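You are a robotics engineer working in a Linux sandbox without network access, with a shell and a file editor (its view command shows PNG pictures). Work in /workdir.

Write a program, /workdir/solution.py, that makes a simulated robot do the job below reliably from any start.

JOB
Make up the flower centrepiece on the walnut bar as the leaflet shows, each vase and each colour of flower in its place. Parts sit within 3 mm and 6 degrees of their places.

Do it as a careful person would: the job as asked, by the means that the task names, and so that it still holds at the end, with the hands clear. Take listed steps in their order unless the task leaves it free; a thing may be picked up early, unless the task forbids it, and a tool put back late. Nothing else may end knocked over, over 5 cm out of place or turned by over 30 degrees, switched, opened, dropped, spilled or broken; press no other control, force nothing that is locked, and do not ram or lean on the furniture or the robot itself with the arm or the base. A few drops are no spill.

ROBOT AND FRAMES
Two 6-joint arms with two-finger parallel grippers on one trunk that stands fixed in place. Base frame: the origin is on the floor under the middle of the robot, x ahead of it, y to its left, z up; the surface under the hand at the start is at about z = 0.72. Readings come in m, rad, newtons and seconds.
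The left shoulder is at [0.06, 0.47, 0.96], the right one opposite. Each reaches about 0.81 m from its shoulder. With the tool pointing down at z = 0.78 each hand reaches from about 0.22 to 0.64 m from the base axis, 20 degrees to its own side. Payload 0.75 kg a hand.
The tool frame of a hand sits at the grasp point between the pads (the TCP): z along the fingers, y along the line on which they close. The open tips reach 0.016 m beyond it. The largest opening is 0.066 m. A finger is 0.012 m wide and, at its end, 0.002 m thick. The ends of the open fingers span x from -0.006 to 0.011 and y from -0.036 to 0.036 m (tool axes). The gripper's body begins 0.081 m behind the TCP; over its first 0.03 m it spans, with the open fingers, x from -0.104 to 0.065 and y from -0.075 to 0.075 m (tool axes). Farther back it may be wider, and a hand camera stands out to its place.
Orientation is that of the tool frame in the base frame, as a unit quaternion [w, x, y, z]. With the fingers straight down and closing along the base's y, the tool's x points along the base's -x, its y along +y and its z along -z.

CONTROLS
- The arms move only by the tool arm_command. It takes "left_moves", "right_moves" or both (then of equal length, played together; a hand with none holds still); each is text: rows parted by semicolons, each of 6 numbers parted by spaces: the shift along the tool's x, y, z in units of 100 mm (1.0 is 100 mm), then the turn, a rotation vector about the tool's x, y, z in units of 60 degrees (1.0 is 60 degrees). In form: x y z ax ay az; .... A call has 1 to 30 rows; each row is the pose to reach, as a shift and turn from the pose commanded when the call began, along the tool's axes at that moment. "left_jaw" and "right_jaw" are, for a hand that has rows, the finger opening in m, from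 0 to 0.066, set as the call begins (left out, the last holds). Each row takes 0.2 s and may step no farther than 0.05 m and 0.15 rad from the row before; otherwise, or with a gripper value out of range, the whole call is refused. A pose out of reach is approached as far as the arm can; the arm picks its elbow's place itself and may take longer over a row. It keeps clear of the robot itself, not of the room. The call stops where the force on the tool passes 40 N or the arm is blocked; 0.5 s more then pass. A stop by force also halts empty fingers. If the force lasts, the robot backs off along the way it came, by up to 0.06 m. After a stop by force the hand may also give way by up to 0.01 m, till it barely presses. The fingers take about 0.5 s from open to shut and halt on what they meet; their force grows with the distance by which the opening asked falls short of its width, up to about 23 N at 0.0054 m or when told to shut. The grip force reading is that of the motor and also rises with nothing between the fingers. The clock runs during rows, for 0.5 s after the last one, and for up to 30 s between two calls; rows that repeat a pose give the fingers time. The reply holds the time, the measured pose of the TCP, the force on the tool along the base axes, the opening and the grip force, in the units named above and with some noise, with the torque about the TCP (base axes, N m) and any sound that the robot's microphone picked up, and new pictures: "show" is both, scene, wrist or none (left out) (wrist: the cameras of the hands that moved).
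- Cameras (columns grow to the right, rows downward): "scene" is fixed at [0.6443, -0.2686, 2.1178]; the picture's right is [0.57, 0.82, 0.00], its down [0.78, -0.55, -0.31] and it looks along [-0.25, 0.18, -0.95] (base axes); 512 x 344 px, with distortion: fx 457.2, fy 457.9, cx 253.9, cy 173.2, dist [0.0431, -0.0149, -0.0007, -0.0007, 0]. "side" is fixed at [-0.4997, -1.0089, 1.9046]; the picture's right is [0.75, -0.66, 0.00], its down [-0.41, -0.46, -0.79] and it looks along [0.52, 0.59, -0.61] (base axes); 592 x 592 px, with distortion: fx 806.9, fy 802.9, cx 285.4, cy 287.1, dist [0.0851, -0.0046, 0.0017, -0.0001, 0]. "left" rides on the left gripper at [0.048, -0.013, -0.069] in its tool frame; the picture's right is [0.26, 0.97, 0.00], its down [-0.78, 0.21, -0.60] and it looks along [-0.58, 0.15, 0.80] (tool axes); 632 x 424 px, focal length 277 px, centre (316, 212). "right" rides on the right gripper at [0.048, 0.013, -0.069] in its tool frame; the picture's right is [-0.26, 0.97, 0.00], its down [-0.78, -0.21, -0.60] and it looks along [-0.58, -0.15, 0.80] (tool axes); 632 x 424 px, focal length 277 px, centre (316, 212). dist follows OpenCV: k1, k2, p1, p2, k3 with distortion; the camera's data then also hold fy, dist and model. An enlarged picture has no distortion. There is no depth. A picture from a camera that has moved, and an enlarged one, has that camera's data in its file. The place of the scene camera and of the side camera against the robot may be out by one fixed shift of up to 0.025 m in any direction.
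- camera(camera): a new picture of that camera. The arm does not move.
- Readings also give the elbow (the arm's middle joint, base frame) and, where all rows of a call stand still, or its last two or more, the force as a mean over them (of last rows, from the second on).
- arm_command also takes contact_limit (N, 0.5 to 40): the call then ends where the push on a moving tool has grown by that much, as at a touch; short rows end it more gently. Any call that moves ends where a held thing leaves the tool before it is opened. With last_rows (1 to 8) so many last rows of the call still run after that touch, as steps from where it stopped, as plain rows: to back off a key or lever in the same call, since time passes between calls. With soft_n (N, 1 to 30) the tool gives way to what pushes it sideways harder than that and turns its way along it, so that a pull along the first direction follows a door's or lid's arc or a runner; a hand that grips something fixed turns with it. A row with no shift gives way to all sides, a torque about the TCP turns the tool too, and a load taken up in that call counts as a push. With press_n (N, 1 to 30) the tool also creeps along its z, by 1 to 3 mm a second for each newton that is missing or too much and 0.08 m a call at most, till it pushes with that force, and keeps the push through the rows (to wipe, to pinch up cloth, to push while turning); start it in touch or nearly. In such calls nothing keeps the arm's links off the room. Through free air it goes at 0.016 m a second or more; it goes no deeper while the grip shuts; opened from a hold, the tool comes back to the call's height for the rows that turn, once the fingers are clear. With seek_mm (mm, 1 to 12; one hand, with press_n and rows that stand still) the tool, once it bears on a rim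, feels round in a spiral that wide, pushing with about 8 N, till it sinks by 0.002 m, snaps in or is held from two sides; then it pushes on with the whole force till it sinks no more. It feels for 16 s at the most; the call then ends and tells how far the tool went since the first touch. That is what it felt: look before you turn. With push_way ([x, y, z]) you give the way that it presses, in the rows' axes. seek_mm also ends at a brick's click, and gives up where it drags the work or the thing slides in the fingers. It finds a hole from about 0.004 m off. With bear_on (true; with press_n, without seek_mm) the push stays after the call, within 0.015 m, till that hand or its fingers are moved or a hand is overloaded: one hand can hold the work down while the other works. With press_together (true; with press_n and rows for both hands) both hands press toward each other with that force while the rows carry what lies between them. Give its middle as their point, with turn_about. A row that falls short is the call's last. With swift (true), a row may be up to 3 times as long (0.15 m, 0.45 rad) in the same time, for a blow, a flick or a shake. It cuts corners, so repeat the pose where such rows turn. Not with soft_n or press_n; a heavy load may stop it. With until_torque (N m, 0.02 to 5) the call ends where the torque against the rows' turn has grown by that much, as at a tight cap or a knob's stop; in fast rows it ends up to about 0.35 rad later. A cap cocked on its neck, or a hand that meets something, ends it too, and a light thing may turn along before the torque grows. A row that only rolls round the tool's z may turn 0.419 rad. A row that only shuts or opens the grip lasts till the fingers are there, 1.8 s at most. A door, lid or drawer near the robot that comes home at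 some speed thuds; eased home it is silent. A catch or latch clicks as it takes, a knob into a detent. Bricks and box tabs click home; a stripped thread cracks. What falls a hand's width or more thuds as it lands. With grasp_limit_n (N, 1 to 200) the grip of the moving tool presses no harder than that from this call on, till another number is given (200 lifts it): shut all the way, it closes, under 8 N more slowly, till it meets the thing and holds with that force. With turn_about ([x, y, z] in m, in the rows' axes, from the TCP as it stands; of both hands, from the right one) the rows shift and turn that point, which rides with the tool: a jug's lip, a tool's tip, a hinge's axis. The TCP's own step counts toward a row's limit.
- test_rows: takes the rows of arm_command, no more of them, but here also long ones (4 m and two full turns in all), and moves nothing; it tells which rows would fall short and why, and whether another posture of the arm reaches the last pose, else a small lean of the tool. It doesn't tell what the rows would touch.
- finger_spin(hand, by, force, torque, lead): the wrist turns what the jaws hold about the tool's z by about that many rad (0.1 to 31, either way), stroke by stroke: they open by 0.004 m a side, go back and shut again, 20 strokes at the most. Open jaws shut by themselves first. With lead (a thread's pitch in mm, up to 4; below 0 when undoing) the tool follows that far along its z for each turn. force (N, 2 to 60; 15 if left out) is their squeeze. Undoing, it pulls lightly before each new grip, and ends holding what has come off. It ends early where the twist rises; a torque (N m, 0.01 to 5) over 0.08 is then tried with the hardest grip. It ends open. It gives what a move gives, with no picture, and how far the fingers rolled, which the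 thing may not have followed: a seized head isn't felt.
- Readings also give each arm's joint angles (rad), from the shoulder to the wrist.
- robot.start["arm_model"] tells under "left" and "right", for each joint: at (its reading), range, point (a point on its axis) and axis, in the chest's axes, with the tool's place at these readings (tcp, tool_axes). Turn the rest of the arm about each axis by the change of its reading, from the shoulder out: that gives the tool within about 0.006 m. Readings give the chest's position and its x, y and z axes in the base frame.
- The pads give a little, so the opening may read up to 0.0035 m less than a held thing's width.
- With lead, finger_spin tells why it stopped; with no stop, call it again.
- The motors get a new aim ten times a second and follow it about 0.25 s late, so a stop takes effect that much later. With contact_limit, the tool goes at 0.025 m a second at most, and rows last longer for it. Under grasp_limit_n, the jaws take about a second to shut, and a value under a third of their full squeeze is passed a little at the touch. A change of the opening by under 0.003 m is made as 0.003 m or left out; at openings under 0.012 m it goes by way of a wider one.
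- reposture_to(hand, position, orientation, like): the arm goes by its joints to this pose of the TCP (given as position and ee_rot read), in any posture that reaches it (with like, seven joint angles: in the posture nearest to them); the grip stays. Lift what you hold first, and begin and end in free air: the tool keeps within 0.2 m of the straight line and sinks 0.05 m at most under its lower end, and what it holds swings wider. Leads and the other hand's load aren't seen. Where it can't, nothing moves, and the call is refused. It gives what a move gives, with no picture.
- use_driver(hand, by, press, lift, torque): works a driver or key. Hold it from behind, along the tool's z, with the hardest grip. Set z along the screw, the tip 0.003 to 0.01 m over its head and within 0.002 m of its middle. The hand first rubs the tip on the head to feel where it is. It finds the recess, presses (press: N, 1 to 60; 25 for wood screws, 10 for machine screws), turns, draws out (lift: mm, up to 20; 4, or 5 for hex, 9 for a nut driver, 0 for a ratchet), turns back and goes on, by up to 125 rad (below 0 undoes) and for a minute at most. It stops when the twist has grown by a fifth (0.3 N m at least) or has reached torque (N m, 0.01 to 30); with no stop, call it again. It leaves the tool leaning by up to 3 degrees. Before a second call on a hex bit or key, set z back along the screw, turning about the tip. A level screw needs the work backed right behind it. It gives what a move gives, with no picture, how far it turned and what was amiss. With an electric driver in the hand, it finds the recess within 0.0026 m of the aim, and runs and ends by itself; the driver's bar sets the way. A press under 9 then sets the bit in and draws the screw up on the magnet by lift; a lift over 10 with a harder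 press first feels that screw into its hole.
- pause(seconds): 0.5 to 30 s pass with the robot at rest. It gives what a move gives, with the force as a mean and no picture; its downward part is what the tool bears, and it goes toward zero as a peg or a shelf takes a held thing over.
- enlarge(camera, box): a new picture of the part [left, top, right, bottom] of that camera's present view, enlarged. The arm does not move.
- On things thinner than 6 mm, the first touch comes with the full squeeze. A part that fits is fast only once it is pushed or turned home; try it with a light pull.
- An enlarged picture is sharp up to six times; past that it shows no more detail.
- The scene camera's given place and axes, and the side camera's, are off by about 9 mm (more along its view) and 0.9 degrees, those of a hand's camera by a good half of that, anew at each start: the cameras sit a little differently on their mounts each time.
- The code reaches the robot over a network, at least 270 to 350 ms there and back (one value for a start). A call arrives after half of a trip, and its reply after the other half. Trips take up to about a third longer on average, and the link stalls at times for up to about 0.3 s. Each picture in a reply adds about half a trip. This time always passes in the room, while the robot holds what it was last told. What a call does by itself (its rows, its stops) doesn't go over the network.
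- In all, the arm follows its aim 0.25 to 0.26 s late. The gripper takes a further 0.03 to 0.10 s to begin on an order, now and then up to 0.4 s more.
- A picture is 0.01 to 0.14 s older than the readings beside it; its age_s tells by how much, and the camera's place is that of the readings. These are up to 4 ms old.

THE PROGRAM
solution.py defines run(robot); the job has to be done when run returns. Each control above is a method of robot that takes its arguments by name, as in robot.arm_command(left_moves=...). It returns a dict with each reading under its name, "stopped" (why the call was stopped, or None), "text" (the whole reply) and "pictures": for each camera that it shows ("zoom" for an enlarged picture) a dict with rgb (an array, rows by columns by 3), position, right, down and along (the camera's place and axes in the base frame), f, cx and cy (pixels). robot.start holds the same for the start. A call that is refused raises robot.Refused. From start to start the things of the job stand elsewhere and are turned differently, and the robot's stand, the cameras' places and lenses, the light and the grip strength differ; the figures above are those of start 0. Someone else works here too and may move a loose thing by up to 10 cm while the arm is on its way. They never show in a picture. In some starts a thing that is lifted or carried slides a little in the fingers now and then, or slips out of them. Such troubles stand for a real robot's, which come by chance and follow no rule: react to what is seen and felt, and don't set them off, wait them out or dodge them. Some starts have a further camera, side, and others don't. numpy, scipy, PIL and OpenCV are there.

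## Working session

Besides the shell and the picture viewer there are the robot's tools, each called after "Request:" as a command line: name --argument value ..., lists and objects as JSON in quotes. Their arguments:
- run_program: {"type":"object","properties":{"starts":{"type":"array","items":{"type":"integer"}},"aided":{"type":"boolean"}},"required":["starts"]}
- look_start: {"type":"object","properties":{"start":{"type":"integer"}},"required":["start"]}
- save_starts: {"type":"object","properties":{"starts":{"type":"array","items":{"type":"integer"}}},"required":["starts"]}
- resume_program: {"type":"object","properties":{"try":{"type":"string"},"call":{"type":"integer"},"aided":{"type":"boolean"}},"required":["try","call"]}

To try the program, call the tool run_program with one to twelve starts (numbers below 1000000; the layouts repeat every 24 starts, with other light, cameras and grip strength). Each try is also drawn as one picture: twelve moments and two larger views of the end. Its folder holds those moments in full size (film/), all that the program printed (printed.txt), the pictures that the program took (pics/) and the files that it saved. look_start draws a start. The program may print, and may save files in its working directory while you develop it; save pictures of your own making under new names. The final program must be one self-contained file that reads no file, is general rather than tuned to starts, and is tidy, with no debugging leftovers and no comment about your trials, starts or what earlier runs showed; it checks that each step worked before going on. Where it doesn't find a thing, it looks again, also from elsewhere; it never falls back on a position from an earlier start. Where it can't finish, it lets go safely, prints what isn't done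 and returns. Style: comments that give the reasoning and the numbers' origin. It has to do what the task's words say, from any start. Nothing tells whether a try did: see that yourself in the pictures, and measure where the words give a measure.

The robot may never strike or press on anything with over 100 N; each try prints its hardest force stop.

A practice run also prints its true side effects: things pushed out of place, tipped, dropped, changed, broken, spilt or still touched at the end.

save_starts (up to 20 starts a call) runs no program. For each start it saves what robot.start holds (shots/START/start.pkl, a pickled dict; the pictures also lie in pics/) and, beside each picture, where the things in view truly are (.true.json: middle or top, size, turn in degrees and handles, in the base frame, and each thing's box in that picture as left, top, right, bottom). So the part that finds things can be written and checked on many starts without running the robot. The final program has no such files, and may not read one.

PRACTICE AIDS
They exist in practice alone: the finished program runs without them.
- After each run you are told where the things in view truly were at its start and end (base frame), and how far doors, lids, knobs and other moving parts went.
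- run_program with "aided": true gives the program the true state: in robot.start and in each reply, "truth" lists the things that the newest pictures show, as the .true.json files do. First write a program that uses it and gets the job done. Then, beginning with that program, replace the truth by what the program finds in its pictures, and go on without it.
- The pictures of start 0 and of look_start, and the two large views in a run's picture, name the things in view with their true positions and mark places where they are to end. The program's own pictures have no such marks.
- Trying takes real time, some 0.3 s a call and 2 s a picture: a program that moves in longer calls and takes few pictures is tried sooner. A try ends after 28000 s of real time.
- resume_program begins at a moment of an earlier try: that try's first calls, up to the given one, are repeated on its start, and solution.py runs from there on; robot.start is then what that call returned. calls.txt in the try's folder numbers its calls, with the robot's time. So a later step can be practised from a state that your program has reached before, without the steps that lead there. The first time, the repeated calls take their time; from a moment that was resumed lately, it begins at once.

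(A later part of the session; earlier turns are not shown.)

```bash
cd /workdir; cat src/j_skills.py
```

```text
# ------------------------------------------------------------------------- taking and placing

NO_SHIFT = np.zeros((1, 3))
EMPTY = 0.0005  # fingers that read less than this have nothing between them, not even a stem


def around(part):
    """A few points just outside a part, to be kept in sight."""
    return np.vstack([part.foot + h * part.axis + (part.radius + 0.002) * ring(6) @ frame_about(part.axis).T
                      for h in np.linspace(part.sunk + 0.004, part.height + 0.002, 3)])


def level_shifts(most):
    steps = np.arange(-most, most + 0.0001, 0.001)
    return grid(steps, steps, [0])


class Worker(Workplace):
    def find_in_vase(self, views, part):
        """Search the poses that a flower can have with its foot on the bottom of its vase."""
        upright = part.at(self.seat("flower", part.place).foot, UP)

        def possible(flower, shifts):
            ends = flower.foot + np.outer([0, BORE_DEPTH], flower.axis) - upright.foot
            return norm((ends + shifts[:, None])[..., :2]).max(1) < STEM_PLAY + 0.002
        return self.search_tips(views, upright, BORE_DEPTH, 0.18, level_shifts(0.006), possible)

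    def locate(self, part, views, group):
        """Measure a part at rest.  Its group shares the error that the scene camera left."""
        found = self.search(views, [group], level_shifts(0.014))
        seen, tip = found[group.index(part)], 0.002 if part.axis[2] == 1 else 0.03
        if part.kind == "flower" and part.place is not None:
            seen = self.find_in_vase(views, part)
        elif part.kind == "flower":  # from above only its head was seen, and it leans by 3 degrees
            seen, tip = self.search_tips(views, seen, HEART_HEIGHT, 0.075, level_shifts(0.004)), 0.03
        share, seen, _ = self.measure(seen, views, [0.003, 0.003, 0.0007, tip, tip])
        if share < 0.55:
            self.missed.append(part)
            part.lost = True
            raise Setback("the %s is not where it was" % part.kind)
        note("locate", (1000 * (seen.foot - part.foot)).round(1), share)  #DBG
        for known, moved in zip(group, found):
            known.foot = moved.foot
        part.foot, part.axis = seen.foot, seen.axis

    def find_stray(self, part, above, point):
        """Measure a part that has fallen any way round, where a picture from above has its colour."""
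        arm = min(self.arms, key=lambda arm: norm(point - arm.shoulder))
        bearing = bearing_of(point - arm.shoulder)
        targets = point + 0.04 * ring(8) + 0.02 * UP
        unknown = [Box(point, np.eye(3), [0.07, 0.07, 0.05])]
        views = [self.watch(arm, targets, bearing + aside, 0.75, unknown) for aside in (-0.65, 0.65)]
        part = self.fit_stray(part, above, point, views)
        if part and part.mouth and part.axis[2] < 0.7:  # which end is the open one shows only from that end
            view = self.watch(arm, around(part), bearing_of(part.axis), 0.4, [part])
            flipped = part.at(part.top, -part.axis)
            facing, away = (part, flipped) if (view.eye - part.middle) @ part.axis > 0 else (flipped, part)
            facing = self.measure(facing, views + [view], [0.003] * 3 + [0.03] * 2).part
            out = ring(32) @ frame_about(facing.axis).T
            mouth = Outline([(facing.top + part.mouth * out, np.cross(facing.axis, out), out, 0, True)])
            score = edge_scores(view, edge_directions(view, 1.0), mouth, True, NO_SHIFT)[0] / 32
            note("NB mouth", score)  #DBG
            part = facing if score > 0.35 else facing.at(facing.top, -facing.axis)
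        return part

    def fit_stray(self, part, above, point, views):
        """Try the part in all directions, its coloured middle on the ray from above through the
        point, each time as low on that ray as it can lie."""
        snap("stray", self, part, above, point, views)  #DBG
        flower = part.kind == "flower"
        height = part.height - HEAD_HEIGHT / 2 if flower else part.height / 2
        ray = np.array([on_level(above, point, z) for z in np.arange(TABLE + 0.14, TABLE, -0.003)])
        under = [thing for thing in self.things() if thing.distance(ray).min() < part.height]
        count = 3000 if flower else 1200  # directions, spread evenly along a spiral
        rises, turns = np.linspace(1, -1, count), 2.39996 * np.arange(count)
        poses = []
        for axis in np.stack([np.cos(turns), np.sin(turns), 0 * turns], 1) * np.sqrt(1 - rises[:, None] ** 2) + np.outer(rises, UP):
            points = ray[:, None] + part_points(part.at(-height * axis, axis))[::2]
            gap = np.minimum(points[..., 2] - TABLE, nearest(under, points) if under else 1.0).min(1)
            for level in np.flatnonzero((gap[:-1] > -0.003) & (gap[1:] <= -0.003)):
                poses.append([part.at(ray[level] - height * axis, axis)])
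                poses[-1][0].radius = max(part.radius, 0.004)  # a thicker stem is harder to miss
        if not poses:
            return None
        steps = np.arange(-0.009, 0.0091, 0.003)
        found, = self.search(views + [above], poses, grid(steps, steps, [0, 0.003]), coarse=True)
        steps = np.arange(-0.0045, 0.0046, 0.0015)
        found = self.search_tips(views, part.at(found.foot, found.axis), height, 0.13, grid(steps, steps, steps))
        seen = self.measure(found, views, [0.003] * 3 + [0.05] * 2)
        note("NB stray", part.kind, seen.part.middle.round(3), seen.part.axis.round(2), seen.share)  #DBG
        return seen.part if seen.share > 0.75 else None

    def take(self, part, grasp, heading):
        """Look at a part from above, measure it again from close by, grip it and lift it clear."""
        arm = grasp.arm
        # One picture tells little of a thin stem or a fallen part, so the first is from another side.
        twice = part.kind == "flower" or part.stray
        first = self.watch(arm, around(part), heading + twice * np.pi / 2, 0.9)
        self.locate(part, [first], [p for p in self.parts if p is part or p.place is None and part.place is None
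                                    and not p.stray and not part.stray and norm(p.foot - part.foot) < 0.13])
        merit, heading = best_heading(grasp.merits(part, grasp.opening, self.things(part)))
        note("take", part.kind, grasp.name, np.degrees(heading).round(), merit)  #DBG
        if merit < 0:
            raise Setback("no room for the fingers at the %s" % part.kind)
        self.come_near(part, grasp, heading)
        self.locate(part, [arm.look()] + [first] * twice, [part])
        self.close_on(part, grasp, heading)
        for rider in self.parts:
            rider.lost |= part.mouth > 0 and not rider.mouth and rider.place is not None and rider.place == part.place
        part.place, part.stray = None, False
        self.set_bar(self.bar)
        tcp, axes = arm.pose()
        arm.glide(tcp + part.way_out(), axes, 0.005, free=not part.sunk)
        part.sunk = 0.0

    def come_near(self, part, grasp, heading):
        tcp, axes = grasp.pose(part.foot, heading, part.axis)
        self.travel(grasp.arm, grasp.arm.solve(tcp - BACK_OFF * axes[:, 2], axes), jaw=grasp.opening)

    def close_on(self, part, grasp, heading):
        arm = grasp.arm
        tcp, axes = grasp.pose(part.foot, heading, part.axis)
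        arm.home_in(tcp - 0.8 * BACK_OFF * axes[:, 2], axes, 0.002, tries=3)
        arm.glide(tcp, axes, 0.006)
        arm.home_in(tcp, axes, 0.0012)
        arm.set_jaw(0)
        note("shut", (1000 * (arm.pose()[0] - tcp) @ axes).round(1), arm.width)  #DBG
        arm.grasp = copy.copy(grasp)
        if not max(grasp.thickness - 0.0045, EMPTY) < arm.width < grasp.thickness + 0.003:  # the pads give by 0.0035
            self.back_off(arm, grasp.opening)
            raise Setback("the fingers did not close on the %s" % part.kind)
        arm.hold(part)
        arm.grasp.foot[1] -= (arm.grasp.foot + grasp.height * arm.grasp.axis)[1]  # the fingers centre it

    @staticmethod
    def back_off(arm, opening):
        arm.set_jaw(opening)
        arm.follow(arm.way_back(BACK_OFF))

    def both_views(self, arm, part):
        middle = part.foot + (part.sunk + min((part.height - part.sunk) / 2, 0.04)) * part.axis
        return [arm.look(), self.other(arm).look(middle, 0.14)]

    def check_grip(self, arm, socket=None, more=()):
        """Measure how the held part lies in the fingers, in new pictures of both hands and any more
        and, if a socket is near, against the bar.  Tells whether it has slid."""
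        views = self.both_views(arm, arm.carried()) + list(more)
        part = arm.carried()
        if arm.width < EMPTY:
            raise Setback("the %s is no longer in the fingers" % part.kind)
        if socket is not None:
            views = self.align(views, socket, part)
        spread = [0.002] * 3 + [0.03] * 2
        seen = self.measure(part, views, spread, WIDE)
        if seen.share < 0.78:  # the pads may have tipped it, a flower's narrow head by much
            most = 0.3 if part.kind == "flower" else 0.12
            found = self.search_tips(views, part, arm.grasp.height, most, 2 * level_shifts(0.001))
            seen = better(seen, self.measure(found, views, spread))
        if seen.share < 0.72:  # it may have slid between the pads and turned about the line that joins them
            tcp, axes = arm.pose()
            pivot = tcp + axes @ arm.grasp.pads
            turns = [from_rotvec(angle * axes[:, 1]) for angle in sorted(np.arange(-0.9, 0.91, 0.025), key=abs)]
            steps = np.arange(-0.021, 0.0211, 0.001)
            found, = self.search(views, [[part.at(pivot + r @ (part.foot - pivot), r @ part.axis)] for r in turns],
                                 grid(steps, [0], steps) @ axes.T)
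            seen = better(seen, self.measure(found, views, spread))
        if seen.share < 0.5:
            raise Setback("the %s cannot be made out in the fingers" % part.kind)
        slid = norm(seen.part.foot - part.foot) > 0.004 or angle_between(seen.part.axis, part.axis) > 0.09
        part.foot, part.axis = seen.part.foot, seen.part.axis
        arm.hold(part)
        return slid

    def stand_by(self, grasp, goal, heading):
        """Bring the other hand's camera to where it sees from the side what this grasp does at the goal."""
        targets = [goal.foot + (goal.sunk + h) * UP + (goal.radius + 0.003) * ring(6) for h in (0.003, 0.018, 0.03)]
        self.watch(self.other(grasp.arm), np.vstack(targets), heading + np.pi / 2, 0.45, grasp.solids(goal, heading))

    def bring_over(self, arm, goal, heading, axis=UP):
        """Hold the part over its goal, with a gap in case it has slid down in the fingers on the way."""
        self.travel(arm, arm.solve(*arm.grasp.pose(goal.foot + (goal.sunk + 0.022) * UP, heading, axis)))
        self.stand_by(arm.grasp, goal, heading)
        if self.check_grip(arm, goal.place):
            raise Replan()

    def let_go(self, arm):
        """Open wider than planned where there is room, and back off."""
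        solids = self.things(arm.held) + arm_solids(self.other(arm))
        path = arm.way_back(BACK_OFF)[::2]
        least = min(clearance(arm, path, arm.grasp.release, solids).min() - 0.0005, 0.005)
        widths = np.minimum(arm.grasp.release + np.array([0.012, 0.008, 0.004, 0]), JAW_MAX)
        arm.held = None
        self.back_off(arm, next(width for width in widths if clearance(arm, path, width, solids).min() > least))

    @staticmethod
    def set_down(arm, level):
        """Lower the held part till its foot bears lightly on that level: 2 mm on is about 0.3 N."""
        drop = arm.carried().foot[2] - level + 0.002
        arm.follow(arm.shifted(arm.grasp.foot, np.linspace(0.2, 1, 5)[:, None] * -drop * UP, (0, 1, 1)), free=False)

    def stand_down(self, arm, goal, heading):
        """Stand the held part on the table."""
        part = arm.held
        self.bring_over(arm, goal, heading)
        arm.glide(*arm.grasp.pose(goal.foot + 0.005 * UP, heading), 0.004)
        arm.home_in(*arm.grasp.pose(goal.foot + 0.005 * UP, heading), 0.002, arm.grasp.foot, 4)
        self.set_down(arm, TABLE)
        note("stood", (1000 * (arm.carried().foot - goal.foot)).round(1), np.degrees(part.axis[:2]).round(1))  #DBG
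        self.let_go(arm)
        part.foot[2], part.axis = TABLE, UP

    def insert(self, arm, goal, heading, lean):
        """Put the held vase, cup or tealight into its hole.

        The play is less than the arm's own scatter.  So the part is leant, its low edge is dipped
        into the hole a little short of the far wall and slid against that wall with about 1 N;
        the rim centres it and it drops in.  Only then is it stood upright and lowered.
        """
        part, grasp = arm.held, arm.grasp
        way = np.sign(lean) * unit((goal.foot - arm.shoulder) * [1, 1, 0])
        axis = unit(UP + abs(lean) * way)
        depth = LOWERED[part.kind]
        self.bring_over(arm, goal, heading, axis)

        def mouth():
            return self.seat(part.kind, goal.place).foot + goal.sunk * UP

        def state(tag):  #DBG
            F = turn(2, arm.q[0])  #DBG
            note(tag, (1000 * (arm.carried().foot - mouth()) @ F).round(1), np.degrees(part.axis @ F)[:2].round(1))  #DBG
        note("insert", part.kind, goal.place, arm.side, lean, arm.q.round(2))  #DBG
        for attempt in range(5):
            arm.glide(*grasp.pose(mouth() + 0.006 * UP - 0.0025 * way, heading, axis), 0.004)
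            if self.check_grip(arm, goal.place):
                raise Replan()
            arm.home_in(*grasp.pose(mouth() + 0.005 * UP - 0.0025 * way, heading, axis), [0.001, 0.0005, 0.002],
                        grasp.foot, 14)
            state("home")  #DBG
            down = (mouth()[2] - min(depth + 0.0015, 0.0065) - arm.carried().foot[2]) * UP
            shifts = [share * down for share in (0.2, 0.4, 0.6, 0.8, 1, 1)]
            shifts += [down + slide * way for slide in np.linspace(0.0006, 0.006, 10)]
            arm.follow(arm.shifted(grasp.foot, shifts, (0, 1, 1)), free=False)
            state("slid")  #DBG
            if (mouth() - arm.carried().foot)[2] > 0.002:
                if part.kind == "tealight":  # it lies down by itself; fingertips under the rim would catch the cup
                    back = mouth() - depth * UP + 0.001 * way - arm.carried().foot
                    arm.follow(arm.shifted(grasp.foot, [back / 2, back], (0, 1, 1)), free=False)
                else:
                    arm.glide(*grasp.pose(mouth() - depth * UP, heading), 0.003, free=False)
                state("upright")  #DBG
                part.sunk = (mouth() - arm.carried().foot)[2]
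                self.check_grip(arm, goal.place)
                state("seen")  #DBG
                off = arm.carried().foot - mouth()
                loose = part.kind == "tealight"
                if (off[2] < -0.4 * depth and norm(off[:2]) < 0.0025 + 0.002 * loose
                        and part.axis[2] > np.cos(0.1 + LEAN["tealight"] * loose)):
                    note("inserted", part.kind, goal.place, attempt)  #DBG
                    return
            self.draw_out(arm, mouth()[2])
        raise Setback("the %s would not go in" % part.kind)

    def plant(self, arm, goal, heading):
        """Put the held flower's stem into its vase."""
        self.bring_over(arm, goal, heading)
        note("insert", "flower", goal.place, arm.side, 0, arm.q.round(2))  #DBG
        arm.glide(*arm.grasp.pose(self.seat("flower", goal.place).foot + (BORE_DEPTH + 0.008) * UP, heading), 0.004)
        if self.check_grip(arm, goal.place):
            raise Replan()
        mouth = self.seat("flower", goal.place).foot + BORE_DEPTH * UP
        arm.home_in(*arm.grasp.pose(mouth + 0.006 * UP, heading), 0.0015, arm.grasp.foot, 6)
        self.poise(arm, goal, heading)

    def reseat(self, part, grasp, heading):
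        """Take hold of a flower that leans too much, and poise it anew without drawing it out."""
        goal = self.seat("flower", part.place)
        note("NB reseat", part.place, grasp.name, np.degrees(heading).round())  #DBG
        self.come_near(part, grasp, heading)
        self.stand_by(grasp, goal, heading)
        if not self.judge(part, self.both_views(grasp.arm, goal), 0):
            self.locate(part, [grasp.arm.look()], [part])
        self.close_on(part, grasp, heading)
        part.place = None
        self.poise(grasp.arm, goal, heading)

    def poise(self, arm, goal, heading):
        """Hold the flower in its vase as it is to be let go, its foot 1 mm over the bottom."""
        part, grasp = arm.held, arm.grasp
        # Were it to lean toward a pad, it would follow that pad and roll off it round the rim.
        way = turn(2, heading)[:, 0]
        axis = unit(UP + FLOWER_LEAN * np.sign(way @ goal.axis) * way)

        def bottom():
            return self.seat("flower", goal.place).foot

        def state(tag):  #DBG
            note(tag, (1000 * (arm.carried().foot - bottom()) @ self.bar.axes).round(1), np.degrees(part.axis @ self.bar.axes)[:2].round(1))  #DBG
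        part.sunk = BORE_DEPTH - 0.006
        for left in range(4, -1, -1):
            arm.glide(*grasp.pose(bottom() + 0.006 * UP + 0.05 * axis * [1, 1, 0], heading, axis), 0.005)
            self.check_grip(arm, goal.place)
            state("lowered")  #DBG
            off, lean = arm.carried().foot - bottom(), part.axis * [1, 1, 0]
            if norm(off[:2]) > 0.007 or off[2] > 0.02:
                self.draw_out(arm, bottom()[2] + BORE_DEPTH)
                raise Setback("the stem missed the vase")
            # The wrist does not set the lean to better than 0.01, so the foot is placed to suit it.
            if abs(norm(lean) - FLOWER_LEAN) < 0.011 or not left:
                tcp, axes = arm.pose()
                shift = min(STEM_AT_RIM - BORE_DEPTH * norm(lean), 0.002) * unit(lean) + 0.001 * UP - off
                if arm.home_in(tcp + shift, axes, 0.0007, grasp.foot, 16):
                    break
        state("home")  #DBG
        note("inserted", part.kind, goal.place, 0)  #DBG

    @staticmethod
    def draw_out(arm, level):
        """Raise the held part along its axis till its foot is clear over that level."""
        part = arm.carried()
        tcp, axes = arm.pose()
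        part.sunk = 0.0
        arm.glide(tcp + max(level + 0.008 - part.foot[2], 0.002) * part.axis, axes, 0.004, free=False)

    def judge(self, part, views, most_tilt):
        """Measure a part that was left at its place, and note whether it sits as it should.

        Tells whether it could be made out.
        """
        views = self.align(views, part.place, part)
        goal = self.seat(part.kind, part.place)
        part.sunk, spread = goal.sunk, [0.002, 0.002, 0.002, 0.05, 0.05]
        if part.kind == "flower":
            seen = self.measure(self.find_in_vase(views, part), views, [0.002, 0.002, 0.0007, 0.05, 0.05])
        else:
            seen = self.measure(part.at(goal.foot, UP), views, spread)
            if seen.share < 0.7:  # it may have caught on the rim
                rises = grid([0], [0], np.arange(0, goal.sunk + 0.001, 0.001))
                found = self.search_tips(views, part.at(goal.foot, UP), 0, 0.24, rises)
                seen = better(seen, self.measure(found, views, spread))
        off, tilt = seen.part.foot - goal.foot, angle_between(seen.part.axis, UP)
        clear = seen.share > 0.6 and seen.doubt < 0.018 and norm(off[:2]) < STEM_PLAY + 0.002
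        note("END" if clear else "unclear", part.kind, part.place, (1000 * off @ self.bar.axes).round(1), np.degrees(seen.part.axis @ self.bar.axes)[:2].round(1), seen.share)  #DBG
        if clear:
            part.seated = abs(off[2]) < 0.0025 and norm(off[:2]) < 0.003 and tilt < np.radians(most_tilt)
            now = goal if part.seated and part.kind != "flower" else seen.part
            part.foot, part.axis = now.foot, now.axis
        return clear

    def inspect(self, parts, most_tilt):
        """Judge placed parts with both hands' cameras, from the front left and the front right.

        The hands stay where they are as long as all looks well from there.  A part that cannot be
        made out from three pairs of places is taken to be lost.
        """
        in_position = False
        for index in sorted({part.place for part in parts}, key=lambda index: (index < 7, index)):
            here = [part for part in parts if part.place == index]
            middle = self.bar.socket(index) + (max(part.top[2] for part in here) - BAR_TOP) / 2 * UP
            for stance in [None] * in_position + [(0.7, 0.55), (0.5, 0.35), (0.95, 0.75)]:
                if stance:
                    for arm in self.arms:
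                        self.watch(arm, np.vstack([around(part) for part in here]), self.bar.ahead - stance[0] * arm.out, stance[1])
                views = [arm.look(middle, 2 * (middle[2] - BAR_TOP) + 0.08) for arm in self.arms]
                here = [part for part in here if not (self.judge(part, views, most_tilt) and (part.seated or stance))]
                if not here:
                    break
            in_position = True
            for part in here:
                note("NB gone", part.kind, part.place)  #DBG
                part.seated, part.lost = False, True

    def hand_over(self, giver, spot, heading, grasp):
        """Pass the held part to the other hand, in the air, where it lies as spot does."""
        part, taker = giver.held, grasp.arm
        pose = giver.grasp.pose(spot.foot, heading, spot.axis)
        self.travel(giver, giver.solve(*pose))
        self.watch(taker, around(giver.carried()), bearing_of(pose[1][:, 1]), 0.35)
        if self.check_grip(giver):
            raise Replan()
        giver.home_in(*giver.grasp.pose(spot.foot, heading, spot.axis), 0.004, tries=2)
        solids = self.things(part) + giver.grasp.solids(part, heading)
        merit, heading = best_heading(grasp.merits(part, grasp.opening, solids))
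        note("hand over", merit, grasp.name, giver.grasp.name, spot.axis.round(1))  #DBG
        if merit < 0:
            raise Setback("no room to take the %s over" % part.kind)
        side_view = taker.look()
        self.come_near(part, grasp, heading)
        if self.check_grip(giver, more=[side_view]):
            raise Replan()
        self.close_on(part, grasp, heading)
        self.let_go(giver)
```

```bash
cd /workdir; sed -n 1,260p src/k_job.py
```

```text
# ------------------------------------------------------------------------------------- the job

# The tilt in degrees at which a part is set anew.  The job allows 6, but a flower's foot creeps, so
# that its tilt grows by a twentieth in 100 s.
FRESH_TILT, LAST_TILTS = 4.4, (5.2, 5.2, 5.4, 5.4, 5.6, 5.6, 6.0)
# Beyond this distance from the shoulder, few grips can still reach a socket.
EASY_REACH, MOST_PULL = 0.71, 0.042
MOST_SETBACKS = 12  # at one step
NAMES = {"tall": "tall vase", "short": "short vase", "cup": "candle cup", "flower": "{} flower"}
Option = collections.namedtuple("Option", "merit grasp heading lean")
# With a spot, the part is first stood down there or, with the giver's heading too, handed over there.
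Plan = collections.namedtuple("Plan", "merit part taking leaving spot heading", defaults=[0.0] + [None] * 5)


def best_of(*plans):
    return max(plans, key=lambda plan: plan.merit)


class Job(Worker):
    def __init__(self, robot):
        super().__init__(robot)
        self.table = None  # an outline within which there surely is table
        self.blame = collections.Counter()  # for the part at hand: what has been tried in vain
        self.trying, self.upset, self.bar_at_first = None, False, None

    def prepare(self):
        for arm in self.arms:
            arm.settle_at(arm.parked())
        bar = spot_bar(self.camera.look())
        if bar is None:
            raise Setback("the bar is not to be seen")
        calibration = Calibration(self.arms, bar)
        self.bar = calibration.from_above()
        self.camera.calibrate(self.bar)
        self.survey()
        # Now that the obstacles are known, add the low and rolled postures that the work will need.
        sockets = np.array([self.bar.socket(index) + 0.003 * UP for index in range(len(SOCKETS))])
        for arm in self.arms:
            bearing = bearing_of(self.bar.top - arm.shoulder)
            for aside, slope in ((-1.4, 0.8), (-0.9, 0.35), (0, 0.35), (0.9, 0.35), (1.4, 0.8)):
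                view = self.watch(arm, sockets, bearing + aside * arm.out, slope)
                calibration.add(view, self.hidden_from(view, self.bar))
            self.park(arm)
        self.bar = calibration.settle()
        self.bar_at_first = self.bar.top
        self.camera.calibrate(self.bar)
        # The table's edges are not known, but it surely lies between the things that stand on it.
        corners = [self.bar.top + self.bar.axes @ (BAR_HALF * [x, y, 0]) for x in (-1, 1) for y in (-1, 1)]
        feet = [part.foot + part.radius * out for part in self.parts for out in ring(8)]
        self.table = cv2.convexHull(np.array(corners + feet, np.float32)[:, :2].copy())

    def holder(self):
        return next((arm for arm in self.arms if arm.held), None)

    def find_bar(self):
        """Check from above that the bar is where it was; if it is not, look for it all over."""
        for anywhere in (False, True):
            bar = spot_bar(self.camera.look(), self.bar.filled) if anywhere else self.bar
            if bar:
                self.set_bar(bar)
                view = self.camera.look(bar.top, 0.42)
                sights = [Sight(lambda x, m=model: (view, m(x)), range(3), self.hidden_from(view, thing))
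                          for thing, model in self.bar_models(self.parts)]
                agreed, shown, x, _ = fit_near_or_far(sights, firm([0.005, 0.005, 0.02]))
                note("find_bar" if not anywhere else "NB bar moved", agreed, shown, (1000 * x).round(1))  #DBG
                if agreed > 0.5 * shown:
                    if anywhere or norm(x * [1, 1, 0.15]) > 0.002:  # else the hands' measurement is better
                        self.set_bar(bar.moved(x))
                    return
        raise Setback("the bar is not to be seen")

    def survey(self):
        """Look at the table from above with both arms out of the way."""
        self.park(*self.arms)
        self.find_bar()
        lost = [part for part in self.parts if part.lost]
        known = [part for part in self.parts if not part.lost and (part.place is not None or part.stray)]
        loose = [part.top for part in self.parts if part not in known]
        for points in [loose] * bool(loose) + [None]:
            view = self.camera.overview(self.bar, points)
            self.block = spot_block(view, self.bar) or self.block
            self.leaflet = self.leaflet or spot_leaflet(view, self.bar)
            self.parts = known + self.upright_in(view, known)
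            if not missing(self.parts):
                break
        self.set_bar(self.bar)
        note("survey", points is None, len(self.parts), dict(collections.Counter(p.colour or p.kind for p in self.parts if p.place is None)))  #DBG
        self.view = view  #DBG
        if missing(self.parts) and self.table is not None:
            for kind, colour in missing(self.parts):
                self.hunt(Part(kind, UP, colour=colour), view, [p for p in lost if (p.kind, p.colour) == (kind, colour)])
            self.park(*self.arms)

    def upright_in(self, view, known):
        return spot_parts(view, self.bar, self.block, self.leaflet, known, self.missed)

    def hunt(self, part, overview, lost):
        """Look for a part that does not stand on the table: in its place if it was last known there,
        then wherever its colour shows, from above and at last in pictures of the hands."""
        note("NB hunt", part.kind, part.colour)  #DBG
        for kind, colour, index in self.to_do():
            seat = self.seat(kind, index)
            if (kind, colour) == (part.kind, part.colour) and any(norm((seat.foot - p.foot)[:2]) < 0.025 for p in lost):
                seat.colour = colour
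                self.parts.append(seat)
                self.inspect([seat], FRESH_TILT)
                if not seat.lost:
                    return
                self.parts.remove(seat)
        for view in itertools.chain([overview], self.sweep() if self.setbacks > 1 else []):
            self.parts += self.upright_in(view, self.parts)
            if (part.kind, part.colour) not in missing(self.parts):
                return
            for point in spot_strays(view, part, self.bar, self.things())[:3]:
                found = self.find_stray(part, view, point)
                if found:
                    found.stray = True
                    self.parts.append(found)
                    return
        for part in lost:
            if part.place is not None and norm(part.foot - self.seat(part.kind, part.place).foot) < 0.006:
                print("The %s at socket %d cannot be made out, nor is it anywhere else." % (part.kind, part.place + 1))
                part.lost, part.seated = False, True
                self.parts.append(part)

    def sweep(self):
        """Pictures of the whole table, piece by piece, by the hands' cameras."""
        for aside in (0.36, 0.12, -0.12, -0.36):
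            arm = self.arms[int(aside < 0)]
            middle = np.array([self.bar.top[0] - 0.03, self.bar.top[1] + aside, TABLE])
            yield self.watch(arm, middle + 0.17 * ring(8), 0.0, 1.0)

    def draw_bar_near(self):
        """If the far sockets are at the end of the arms' reach, pull the bar nearer by the wall
        before its middle cup socket, but by well under the 0.05 that things may be moved."""
        bar, way = self.bar, -self.bar.axes[:, 1]
        far = max(min(norm((bar.socket(index) - arm.shoulder)[:2]) for arm in self.arms) for index in range(7))
        pull = min((far - EASY_REACH) / 0.8, MOST_PULL - norm(bar.top - self.bar_at_first))
        front = bar.top + grid(np.linspace(-1, 1, 40), [-1], [-1]) * BAR_HALF @ bar.axes.T
        while pull > 0 and nearest(self.things(bar), front + pull * way).min() < 0.018:
            pull -= 0.002
        if pull < 0.015:
            return
        ways = []
        for arm, pitch in itertools.product(self.arms, np.radians([20, 30, 40, 50])):
            axes = tool_axes(bar.place[2] + np.pi * (arm.out < 0), pitch)
            tips = bar.top + 0.0547 * way - 0.009 * UP + 0.007 * unit(axes[:, 2] * [1, 1, 0])
            tcp = tips - axes @ [FINGER_MIDDLE, 0, FINGER_TIP]
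            q = np.array([arm.solve(tcp + shift, axes) for shift in (0, 0.03 * UP, pull * way / 2, pull * way)])
            if clearance(arm, q, 0.03, self.things(bar)).min() > 0.003:
                ways.append((min(arm.room(q).min(), 0.2) - 0.3 * pitch, arm, tcp, axes))
        _, arm, tcp, axes = max(ways, key=lambda w: w[0], default=(0, None, None, None))
        if arm is None or arm.room(arm.solve(tcp, axes)) < 0:
            return
        self.travel(arm, arm.solve(tcp + 0.03 * UP, axes), jaw=0.03)
        self.align([arm.look()], 8, None)
        tcp = tcp + self.bar.top - bar.top
        arm.glide(tcp, axes, 0.005)
        arm.home_in(tcp, axes, 0.0015)
        arm.set_jaw(0)
        note("NB pull", arm.side, pull, arm.width, (1000 * (arm.pose()[0] - tcp)).round(1))  #DBG
        # The soft arm lags behind its aim, but with a long lead the bar would stick and then jump.
        # The hand lifts a little, and twists against the turn that the waist's giving way brings.
        for lead in (0, 0.007, 0.013) * (0.007 < arm.width < 0.018):
            miss = tcp + pull * way - arm.pose()[0]
            note("pulling", (1000 * miss).round(1), arm.width)  #DBG
            if miss @ way > 0.004:
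                aside = np.clip(miss @ bar.axes[:, 0], -lead, lead) * bar.axes[:, 0]
                arm.glide(tcp + (pull + lead) * way + aside + 0.005 * UP, turn(2, -0.1 * arm.out) @ axes, 0.003, free=False)
        arm.follow([arm.q], free=False)
        arm.set_jaw(0.03)
        self.set_bar(self.bar.moved(np.r_[(arm.pose()[0] - tcp)[:2], 0]))
        arm.glide(arm.pose()[0] + 0.03 * UP, axes)
        self.survey()
        note("NB pulled", (1000 * (self.bar.place - bar.place)).round(1))  #DBG
        if norm(self.bar.top - bar.top) < pull - 0.012:
            raise Setback("the bar has not come along")

    def options(self, part, grasps, leaving, *without):
        """The ways of taking a part, or of leaving it there, the best first."""
        holder = self.holder()
        if holder and part is holder.held:
            return [Option(1.0, grasp, None, 0.0) for grasp in grasps if grasp is holder.grasp]
        solids = self.things(part, holder and holder.held, *without)
        lean, planting = 0.0, leaving and part.place is not None and part.kind == "flower"
        if leaving and part.place is not None:
            lean, depth = LEAN[part.kind], LOWERED[part.kind]
            part = part.at(part.foot + (part.sunk - depth) * UP, part.axis)
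            part.sunk = depth
        found = []
        for grasp in grasps:
            # Leaning inward needs less reach, but the part drops in less surely.
            for sign, worth in ((1, 1.0), (-1, 0.6))[:1 + bool(lean)]:
                merit, heading = best_heading(grasp.merits(part, grasp.release if leaving else grasp.opening, solids,
                                                           sign * lean, self.bar.ahead if planting else None))
                if merit > 0:
                    found.append(Option(worth * self.worth(grasp, planting) * merit, grasp, heading, sign * lean))
                if merit > 0.6:
                    break
        return sorted(found, key=lambda option: -option.merit)

    def worth(self, grasp, planting):
        """Less for a grasp that has failed, and for pads that are to leave a stem, as they often flick it."""
        return grasp.worth * 0.75 ** self.blame[grasp.name] * (0.55 if planting and grasp.by_stem else 1.0)

    def grasps(self, part):
        """The grasps to be had at once: the one that a hand has on the part, or else all."""
        holder = self.holder()
        return [holder.grasp] if holder else grasps_for(self.arms, part.kind, part.stray)

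    def in_place(self, part):
        """The best way of taking a flower in its vase that also suits leaving it there."""
        solids, best = self.things(part), Option(0.0, None, None, 0.0)
        leaning, upright = copy.copy(part), self.seat("flower", part.place)
        leaning.sunk = upright.sunk = 0.0
        for grasp in self.grasps(part):
            merit, heading = best_heading(np.minimum(grasp.merits(leaning, grasp.opening, solids) * 1.5,
                                                     grasp.merits(upright, grasp.release, solids, 0.0, self.bar.ahead)))
            best = best_of(best, Option(merit * self.worth(grasp, True), grasp, heading, 0.0))
        return best

    def pair_up(self, parts, leavings):
        """The best part to take with a grasp that also suits one of the ways of leaving it."""
        best = Plan()
        for leaving, part in itertools.product(leavings, parts):
            if leaving.merit > best.merit + 0.03:
                for taking in self.options(part, [leaving.grasp], False):
                    best = best_of(best, Plan(min(leaving.merit, taking.merit + 0.1), part, taking, leaving))
        return best

    def free_spots(self, part):
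        """Places on the table that both arms reach, the roomiest and nearest first."""
        spots = grid(*workplace(self.bar, 0.01), [TABLE])
        spots = spots[[cv2.pointPolygonTest(self.table, tuple(spot[:2]), True) > 0.004 for spot in spots]]
        room = nearest(self.things(), spots + 0.008 * UP) - part.radius
        far = np.max([norm((spots - arm.shoulder)[:, :2]) for arm in self.arms], 0)
        merit = np.where(room > 0.012, np.minimum(room, 0.045) - 0.3 * far, -np.inf)
        while merit.max() > -np.inf:
            spot = spots[merit.argmax()]
            yield Part(part.kind, spot)
            merit[norm(spots - spot) < 0.025] = -np.inf

    def by_table(self, parts, leavings):
        """A first leg to a place on the table from where one of the leavings can be reached."""
        best = Plan()
        for spot in itertools.islice(self.free_spots(parts[0]), 8):
            second = self.pair_up([spot], leavings).merit
            if second > best.merit:
                first = self.pair_up(parts, self.options(spot, self.grasps(parts[0]), True))
                best = best_of(best, first._replace(merit=min(first.merit, second), spot=spot))
            if best.merit > 0.8 * min(leavings[0].merit, 0.8):
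                break
        return best

    def meeting(self, part, giving, taking):
        """Where between the arms, which way round and with which heading of the giver a part is best
        passed.  Upright and low is best, if both arms can."""
        solids, spots = self.things(giving.arm.held), []
```

```bash
cd /workdir; sed -n 261,480p src/k_job.py; cat harness.py
```

```text
        for middle, axis in itertools.product(grid([0.36, 0.44, 0.29], [0], [0.865, 0.925]), grid(*[[-1, 0, 1]] * 3)):
            spot = part.at(middle - part.height / 2 * unit(axis), unit(axis))
            spot.sunk = 0.0
            room = min(giving.room(spot), taking.room(spot), 0.3) if axis.any() else 0
            if room > 0 and nearest(solids, part_points(spot)).min() > 0.025:
                spots.append((room + 0.1 * spot.axis[2] - 0.3 * middle[2], spot))
        best = (0, None, None)
        for _, spot in sorted(spots, key=lambda s: -s[0])[:10]:
            merit, heading = best_heading(giving.merits(spot, giving.release, solids))
            if merit > best[0]:
                merit = min(merit, taking.merits(spot, taking.opening, solids + giving.solids(spot, heading)).max())
                best = max(best, (merit, spot, heading), key=lambda m: m[0])
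            if best[0] > 0.6:
                break
        return best

    def by_hand(self, parts, leavings):
        """A first grasp on a part, from which the other hand can take it for one of the leavings."""
        plans = [Plan(min(leaving.merit, taking.merit + 0.1), part, taking, leaving)
                 for part in parts for taking in self.options(part, self.grasps(part), False)
                 for leaving in leavings if taking.grasp.arm is not leaving.grasp.arm
                 and abs(taking.grasp.height - leaving.grasp.height) > min(0.025, 0.4 * part.height)]
        best, met = Plan(), set()
        for plan in sorted(plans, key=lambda plan: -plan.merit - 0.2 * plan.taking.merit):
            key = plan.taking.grasp.name, plan.leaving.grasp.name
            if plan.merit > best.merit + 0.05 and key not in met and len(met) < 16:
                met.add(key)
                merit, spot, heading = self.meeting(plan.part, plan.taking.grasp, plan.leaving.grasp)
                if merit > 0:
                    best = best_of(best, plan._replace(merit=min(plan.merit, merit + 0.1), spot=spot, heading=heading))
        return best

    def plan_for(self, parts, goal):
        """Straight to the goal, or else with a change of grip on the table or in the air."""
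        holder, kind = self.holder(), goal.kind
        usual = grasps_for(self.arms, kind)
        leavings = self.options(goal, usual, True, *[part for part in parts if part.place is not None])
        if not leavings:
            return Plan()
        direct = self.pair_up(parts, self.options(goal, [holder.grasp], True) if holder else leavings)
        relay = Plan()
        if direct.merit < 0.6 * leavings[0].merit and kind != "flower":
            relay = self.by_table(parts, leavings)
        if max(direct.merit, relay.merit) < (0.6 if kind == "flower" else 0.3) * leavings[0].merit:
            relay = best_of(relay, self.by_hand(parts, leavings))
        if direct.merit == relay.merit == 0 and self.blame["relay"] < 4:  # a handier grip, to go on from there
            relay = self.by_hand(parts, [Option(grasp.worth, grasp, None, 0.0) for grasp in usual
                                         if grasp.by_stem or kind != "flower"])
        note("=== plan", kind, parts[0].colour, goal.place, "held" if holder else "free", leavings[0].merit, "direct", direct.merit, "relay", relay.merit)  #DBG
        return direct if direct.merit >= 0.7 ** (1 + self.blame["relay"]) * relay.merit else relay

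    def advance(self, kind, colour, index):
        """One move toward filling that socket: take a part, pass it on, or put it in."""
        snap("advance", self, kind, colour, index)  #DBG
        goal, holder = self.seat(kind, index), self.holder()
        alike = [part for part in self.parts if (part.kind, part.colour) == (kind, colour)]
        askew = [part for part in alike if part.place == index]
        parts = [holder.held] if holder else askew or [part for part in alike if part.place is None]
        if not parts:
            raise Setback("no %s is to be seen" % kind)
        if askew and kind == "flower":
            option = self.in_place(askew[0])
            note("=== in place", option.merit)  #DBG
            if option.merit > 0.05:
                self.trying = option.grasp.name
                self.reseat(askew[0], option.grasp, option.heading)
                return self.hand_off(option.grasp.arm, goal)
        plan = self.plan_for(parts, goal)
        if plan.merit == 0:
            if holder:
                self.put_aside(holder)
            raise Setback("no way to bring a %s to socket %d" % (kind, index + 1))
        self.trying = plan.taking.grasp.name
        if not holder:
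            self.take(plan.part, plan.taking.grasp, plan.taking.heading)
        elif plan.spot is None:
            if kind == "flower":
                self.plant(holder, goal, plan.leaving.heading)
            else:
                self.insert(holder, goal, plan.leaving.heading, plan.leaving.lean)
            self.hand_off(holder, goal)
        else:
            if plan.heading is None:
                self.stand_down(holder, plan.spot, plan.leaving.heading)
            else:
                self.hand_over(holder, plan.spot, plan.heading, plan.leaving.grasp)
            self.blame["relay"] += 1

    def hand_off(self, arm, goal):
        """Let go of a part at its place, and see whether it sits right."""
        part = arm.held
        part.place, part.sunk = goal.place, goal.sunk
        self.let_go(arm)
        self.set_bar(self.bar)
        # A flower that keeps leaning is left so for now; the review comes back to it.
        most_tilt = FRESH_TILT + 0.1 * self.blame["askew"] ** 2
        if not self.judge(part, self.both_views(arm, goal), most_tilt):
            self.inspect([part], most_tilt)
        self.blame["askew"] += 1
        if part.lost or not part.seated and part.kind != "flower":
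            raise Setback("the %s does not sit right" % part.kind)

    def to_do(self):
        done = [(part.kind, part.place) for part in self.parts if part.seated]
        return [(kind, colour, index) for kind, colour, places in STEPS for index in places if (kind, index) not in done]

    def recover(self):
        """After a setback: note a part that has left the fingers, and open them."""
        for arm in self.arms:
            if arm.held and arm.width < EMPTY:
                note("NB lost", arm.held.kind, arm.carried().foot.round(3), arm.width)  #DBG
                arm.carried().lost = not self.other(arm).held
                arm.held = None
                arm.set_jaw(arm.grasp.opening)

    def persist(self, action, done):
        """Repeat an action until done() says so, or raise the setback that is one too many."""
        self.blame.clear()
        self.setbacks, self.upset = 0, False
        for _ in range(80):
            try:
                if self.upset:
                    self.recover()
                self.trying = None
                action()
                self.upset = False
                if done():
                    return
            except Replan:
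                note("REPLAN")  #DBG
                self.upset = False
            except (Setback, self.robot.Refused) as setback:
                note("SETBACK", setback)  #DBG
                self.blame[self.trying] += 1
                self.setbacks, self.upset = self.setbacks + 1, True
                if self.setbacks > MOST_SETBACKS:
                    raise
        raise Setback("a part keeps sliding in the fingers")

    def fill(self, step):
        if self.upset and self.setbacks % 6 == 0 and self.holder():  # start afresh with a new grip
            self.put_aside(self.holder())
        leaning = any(part.place == step[2] and part.kind == "flower" for part in self.parts)
        if self.holder():
            if self.upset:
                self.park(self.other(self.holder()))
                self.find_bar()
        elif self.upset or not leaning:
            self.survey()
        if step in self.to_do():
            self.advance(*step)

    def review(self, most_tilt, kinds):
        """Look the work over.  A flower or tealight in its place vouches for what is under it."""
        self.survey()
        self.inspect([part for part in self.parts if part.kind in kinds and part.seated], most_tilt)
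        doubtful = [part.place for part in self.parts if part.lost]
        self.inspect([part for part in self.parts if part.mouth and part.place in doubtful], most_tilt)

    def work(self):
        self.persist(self.prepare, lambda: True)
        dump(self)  #DBG
        self.persist(self.draw_bar_near, lambda: True)
        for count, most_tilt in enumerate(LAST_TILTS):
            while self.to_do():
                step = self.to_do()[0]
                self.persist(lambda: self.fill(step), lambda: step not in self.to_do())
            note("NB inspect")  #DBG
            self.persist(lambda: self.review(most_tilt, ("flower", "tealight")), lambda: True)
            if not self.to_do():
                break

    def leave(self):
        """Stand down what is still held, as well as that goes, and take the hands away."""
        for arm in self.arms:
            for action in (self.recover, lambda: self.put_aside(arm), lambda: self.park(arm)):
                try:
                    action()
                except (Setback, self.robot.Refused) as setback:
                    print("While leaving:", setback)

    def put_aside(self, arm):
        """Set the held part down on a free place of the table, as nearly standing or lying as the
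        hand can hold it there."""
        if not arm.held:
            return
        part, grasp, solids = arm.held, arm.grasp, self.things(arm.held)
        load = part_points(part.at(grasp.foot, grasp.axis))
        headings, pitches = grid(HEADINGS[::5], np.radians(np.arange(-60, 76, 5))).T
        axes = tool_axes(headings, pitches)
        rise = axes[:, 2] @ grasp.axis
        # A lying flower rests on its foot and on the rim of its head.
        unrest = abs(rise - 0.16) if part.kind == "flower" else np.minimum(abs(rise) + 0.1, np.arccos(rise.clip(-1, 1)))
        ways = []
        for spot in itertools.islice(self.free_spots(part), 10):
            tcp = spot.foot - axes @ load.mean(0)
            tcp[:, 2] = TABLE + 0.002 - (axes[:, 2] @ load.T).min(1)
            q = arm.solve(tcp, axes)
            for i in np.flatnonzero(arm.room(q) > 0.05):
                ways.append((unrest[i] + 0.03 * abs(q[i] - arm.q).max(), tcp[i], axes[i]))
        for _, tcp, axes in sorted(ways, key=lambda way: way[0]):
            q = arm.solve(tcp + np.outer([0, 0.02], UP), np.array([axes, axes]))
            if min(clearance(arm, q, grasp.release, solids).min(), nearest(solids, tcp + load @ axes.T).min() - 0.006) > 0:
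                note("NB put aside", part.kind, tcp.round(3), (axes @ grasp.axis).round(2))  #DBG
                self.travel(arm, q[1])
                arm.glide(tcp, axes, 0.004, free=False)
                break
        arm.carried().lost = True
        self.let_go(arm)


def run(robot):
    job = Job(robot)
    try:
        job.work()
    except (Setback, robot.Refused) as setback:
        print("Given up:", setback)
    job.leave()
    left = ["%s %d" % (NAMES.get(kind, kind).format(colour), index + 1) for kind, colour, index in job.to_do()]
    print("Not done (part, socket): " + ", ".join(left) if left else "The centrepiece is made up.")


# ---- development harness (not part of the final program) ----
import pickle as _pk, time as _tm, traceback as _tb
np.set_printoptions(precision=4, suppress=True, linewidth=200)
_S = {'n': 0, 'f': None, 't': 0, 'pics': {}, 'snaps': None}
def note(*a):
    s = '[%d %.0fs] ' % (_S['n'], _S['t']) + ' '.join(('%.4f' % x if isinstance(x, float) else str(x)) for x in a)
    if _S['f']: _S['f'].write(s + '\n'); _S['f'].flush()
    else: print(s)
def _pack(r):
    d = dict(r); d['pictures'] = {c: dict(p, rgb=cv2.imencode('.png', np.asarray(p['rgb']), [cv2.IMWRITE_PNG_COMPRESSION, 1])[1]) for c, p in (r.get('pictures') or {}).items()}
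    return d
class _Logged:
    def __init__(s, robot):
        s.r = robot; s.start = robot.start; s.Refused = robot.Refused; s.f = open('log.pkl', 'wb'); _pk.dump(('start', {}, _pack(s.start)), s.f)
    def __getattr__(s, name):
        def call(**k):
            _S['n'] += 1
            try: r = getattr(s.r, name)(**k)
            except s.Refused as e:
                _pk.dump((name, k, {'refused': str(e)}), s.f); s.f.flush(); note('REFUSED', name, e); raise
            _S['pics'].update({id(p['rgb']): (_S['n'], c, p['rgb'].shape) for c, p in (r.get('pictures') or {}).items()})
            _S['t'] = r.get('time', _S['t']); _pk.dump((name, k, _pack(r)), s.f); s.f.flush(); return r
        return call
_run = run
def run(robot):
    _S['f'] = open('notes.txt', 'w'); _S['snaps'] = open('snaps.pkl', 'wb'); t0 = _tm.time()
    try: _run(_Logged(robot))
    except Exception:
        note(_tb.format_exc()); print('CRASH', _tb.format_exc()[-300:])
    if 'truth' in robot.start:
        T = robot.camera(camera='scene')['truth']; b = [t for t in T if 'bar' in t['name']]
        if b:
            B = Bar(*b[0]['centre'][:2], np.radians(b[0]['yaw'])); o = []
            for t in T:
                if t is not b[0]:
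                    c = np.array(t['centre']); d = [norm((c - B.socket(i))[:2]) for i in range(10)]; i = int(np.argmin(d))
                    if 'chrys' in t['name'] or d[i] > .003 or t['tilt'] > 2: o.append('%s%d:%.0f/%d' % (t['name'][:2], i, 1000 * d[i], t['tilt']))
            note('TRUTH', len(T), ' '.join(sorted(o)))
    note('END real %.0f s cpu %.0f s' % (_tm.time() - t0, _tm.process_time()))
def dump(job):
    v = job.view; d = dict(v.__dict__, smooth=None, rgb=np.clip(v.rgb, 0, 255).astype(np.uint8))
    _pk.dump((d, job.bar.place, [a.calibration for a in job.arms], job.camera.correction), open('ov.pkl', 'wb'))
import io as _io
class _Out(_pk.Pickler):
    def persistent_id(s, o):
        if isinstance(o, type) and globals().get(o.__name__) is o and o.__module__ not in ('builtins',) and not o.__module__.startswith(('scipy', 'numpy')): return ('cls', o.__name__)
        if isinstance(o, _Logged): return ('robot',)
        if isinstance(o, np.ndarray) and o.ndim == 3 and o.size > 50000:
            k = _S['pics'].get(id(o))
            return ('img',) + (k[:2] if k and o.dtype == np.uint8 else (None, None))
class _In(_pk.Unpickler):
    robot = None; images = None
    def persistent_load(s, k):
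        if k[0] == 'cls': return globals()[k[1]]
        if k[0] == 'robot': return s.robot
        return s.images(*k[1:]) if s.images and k[1] is not None else np.zeros((424, 632, 3), np.uint8)
def snap(tag, *a):
    if not _S['snaps']: return
    b = _io.BytesIO(); _Out(b).dump(a); _pk.dump((_S['n'], tag, b.getvalue()), _S['snaps']); _S['snaps'].flush()
def unsnap(b, robot=None, images=None):
    u = _In(_io.BytesIO(b)); u.robot, u.images = robot, images; return u.load()
```

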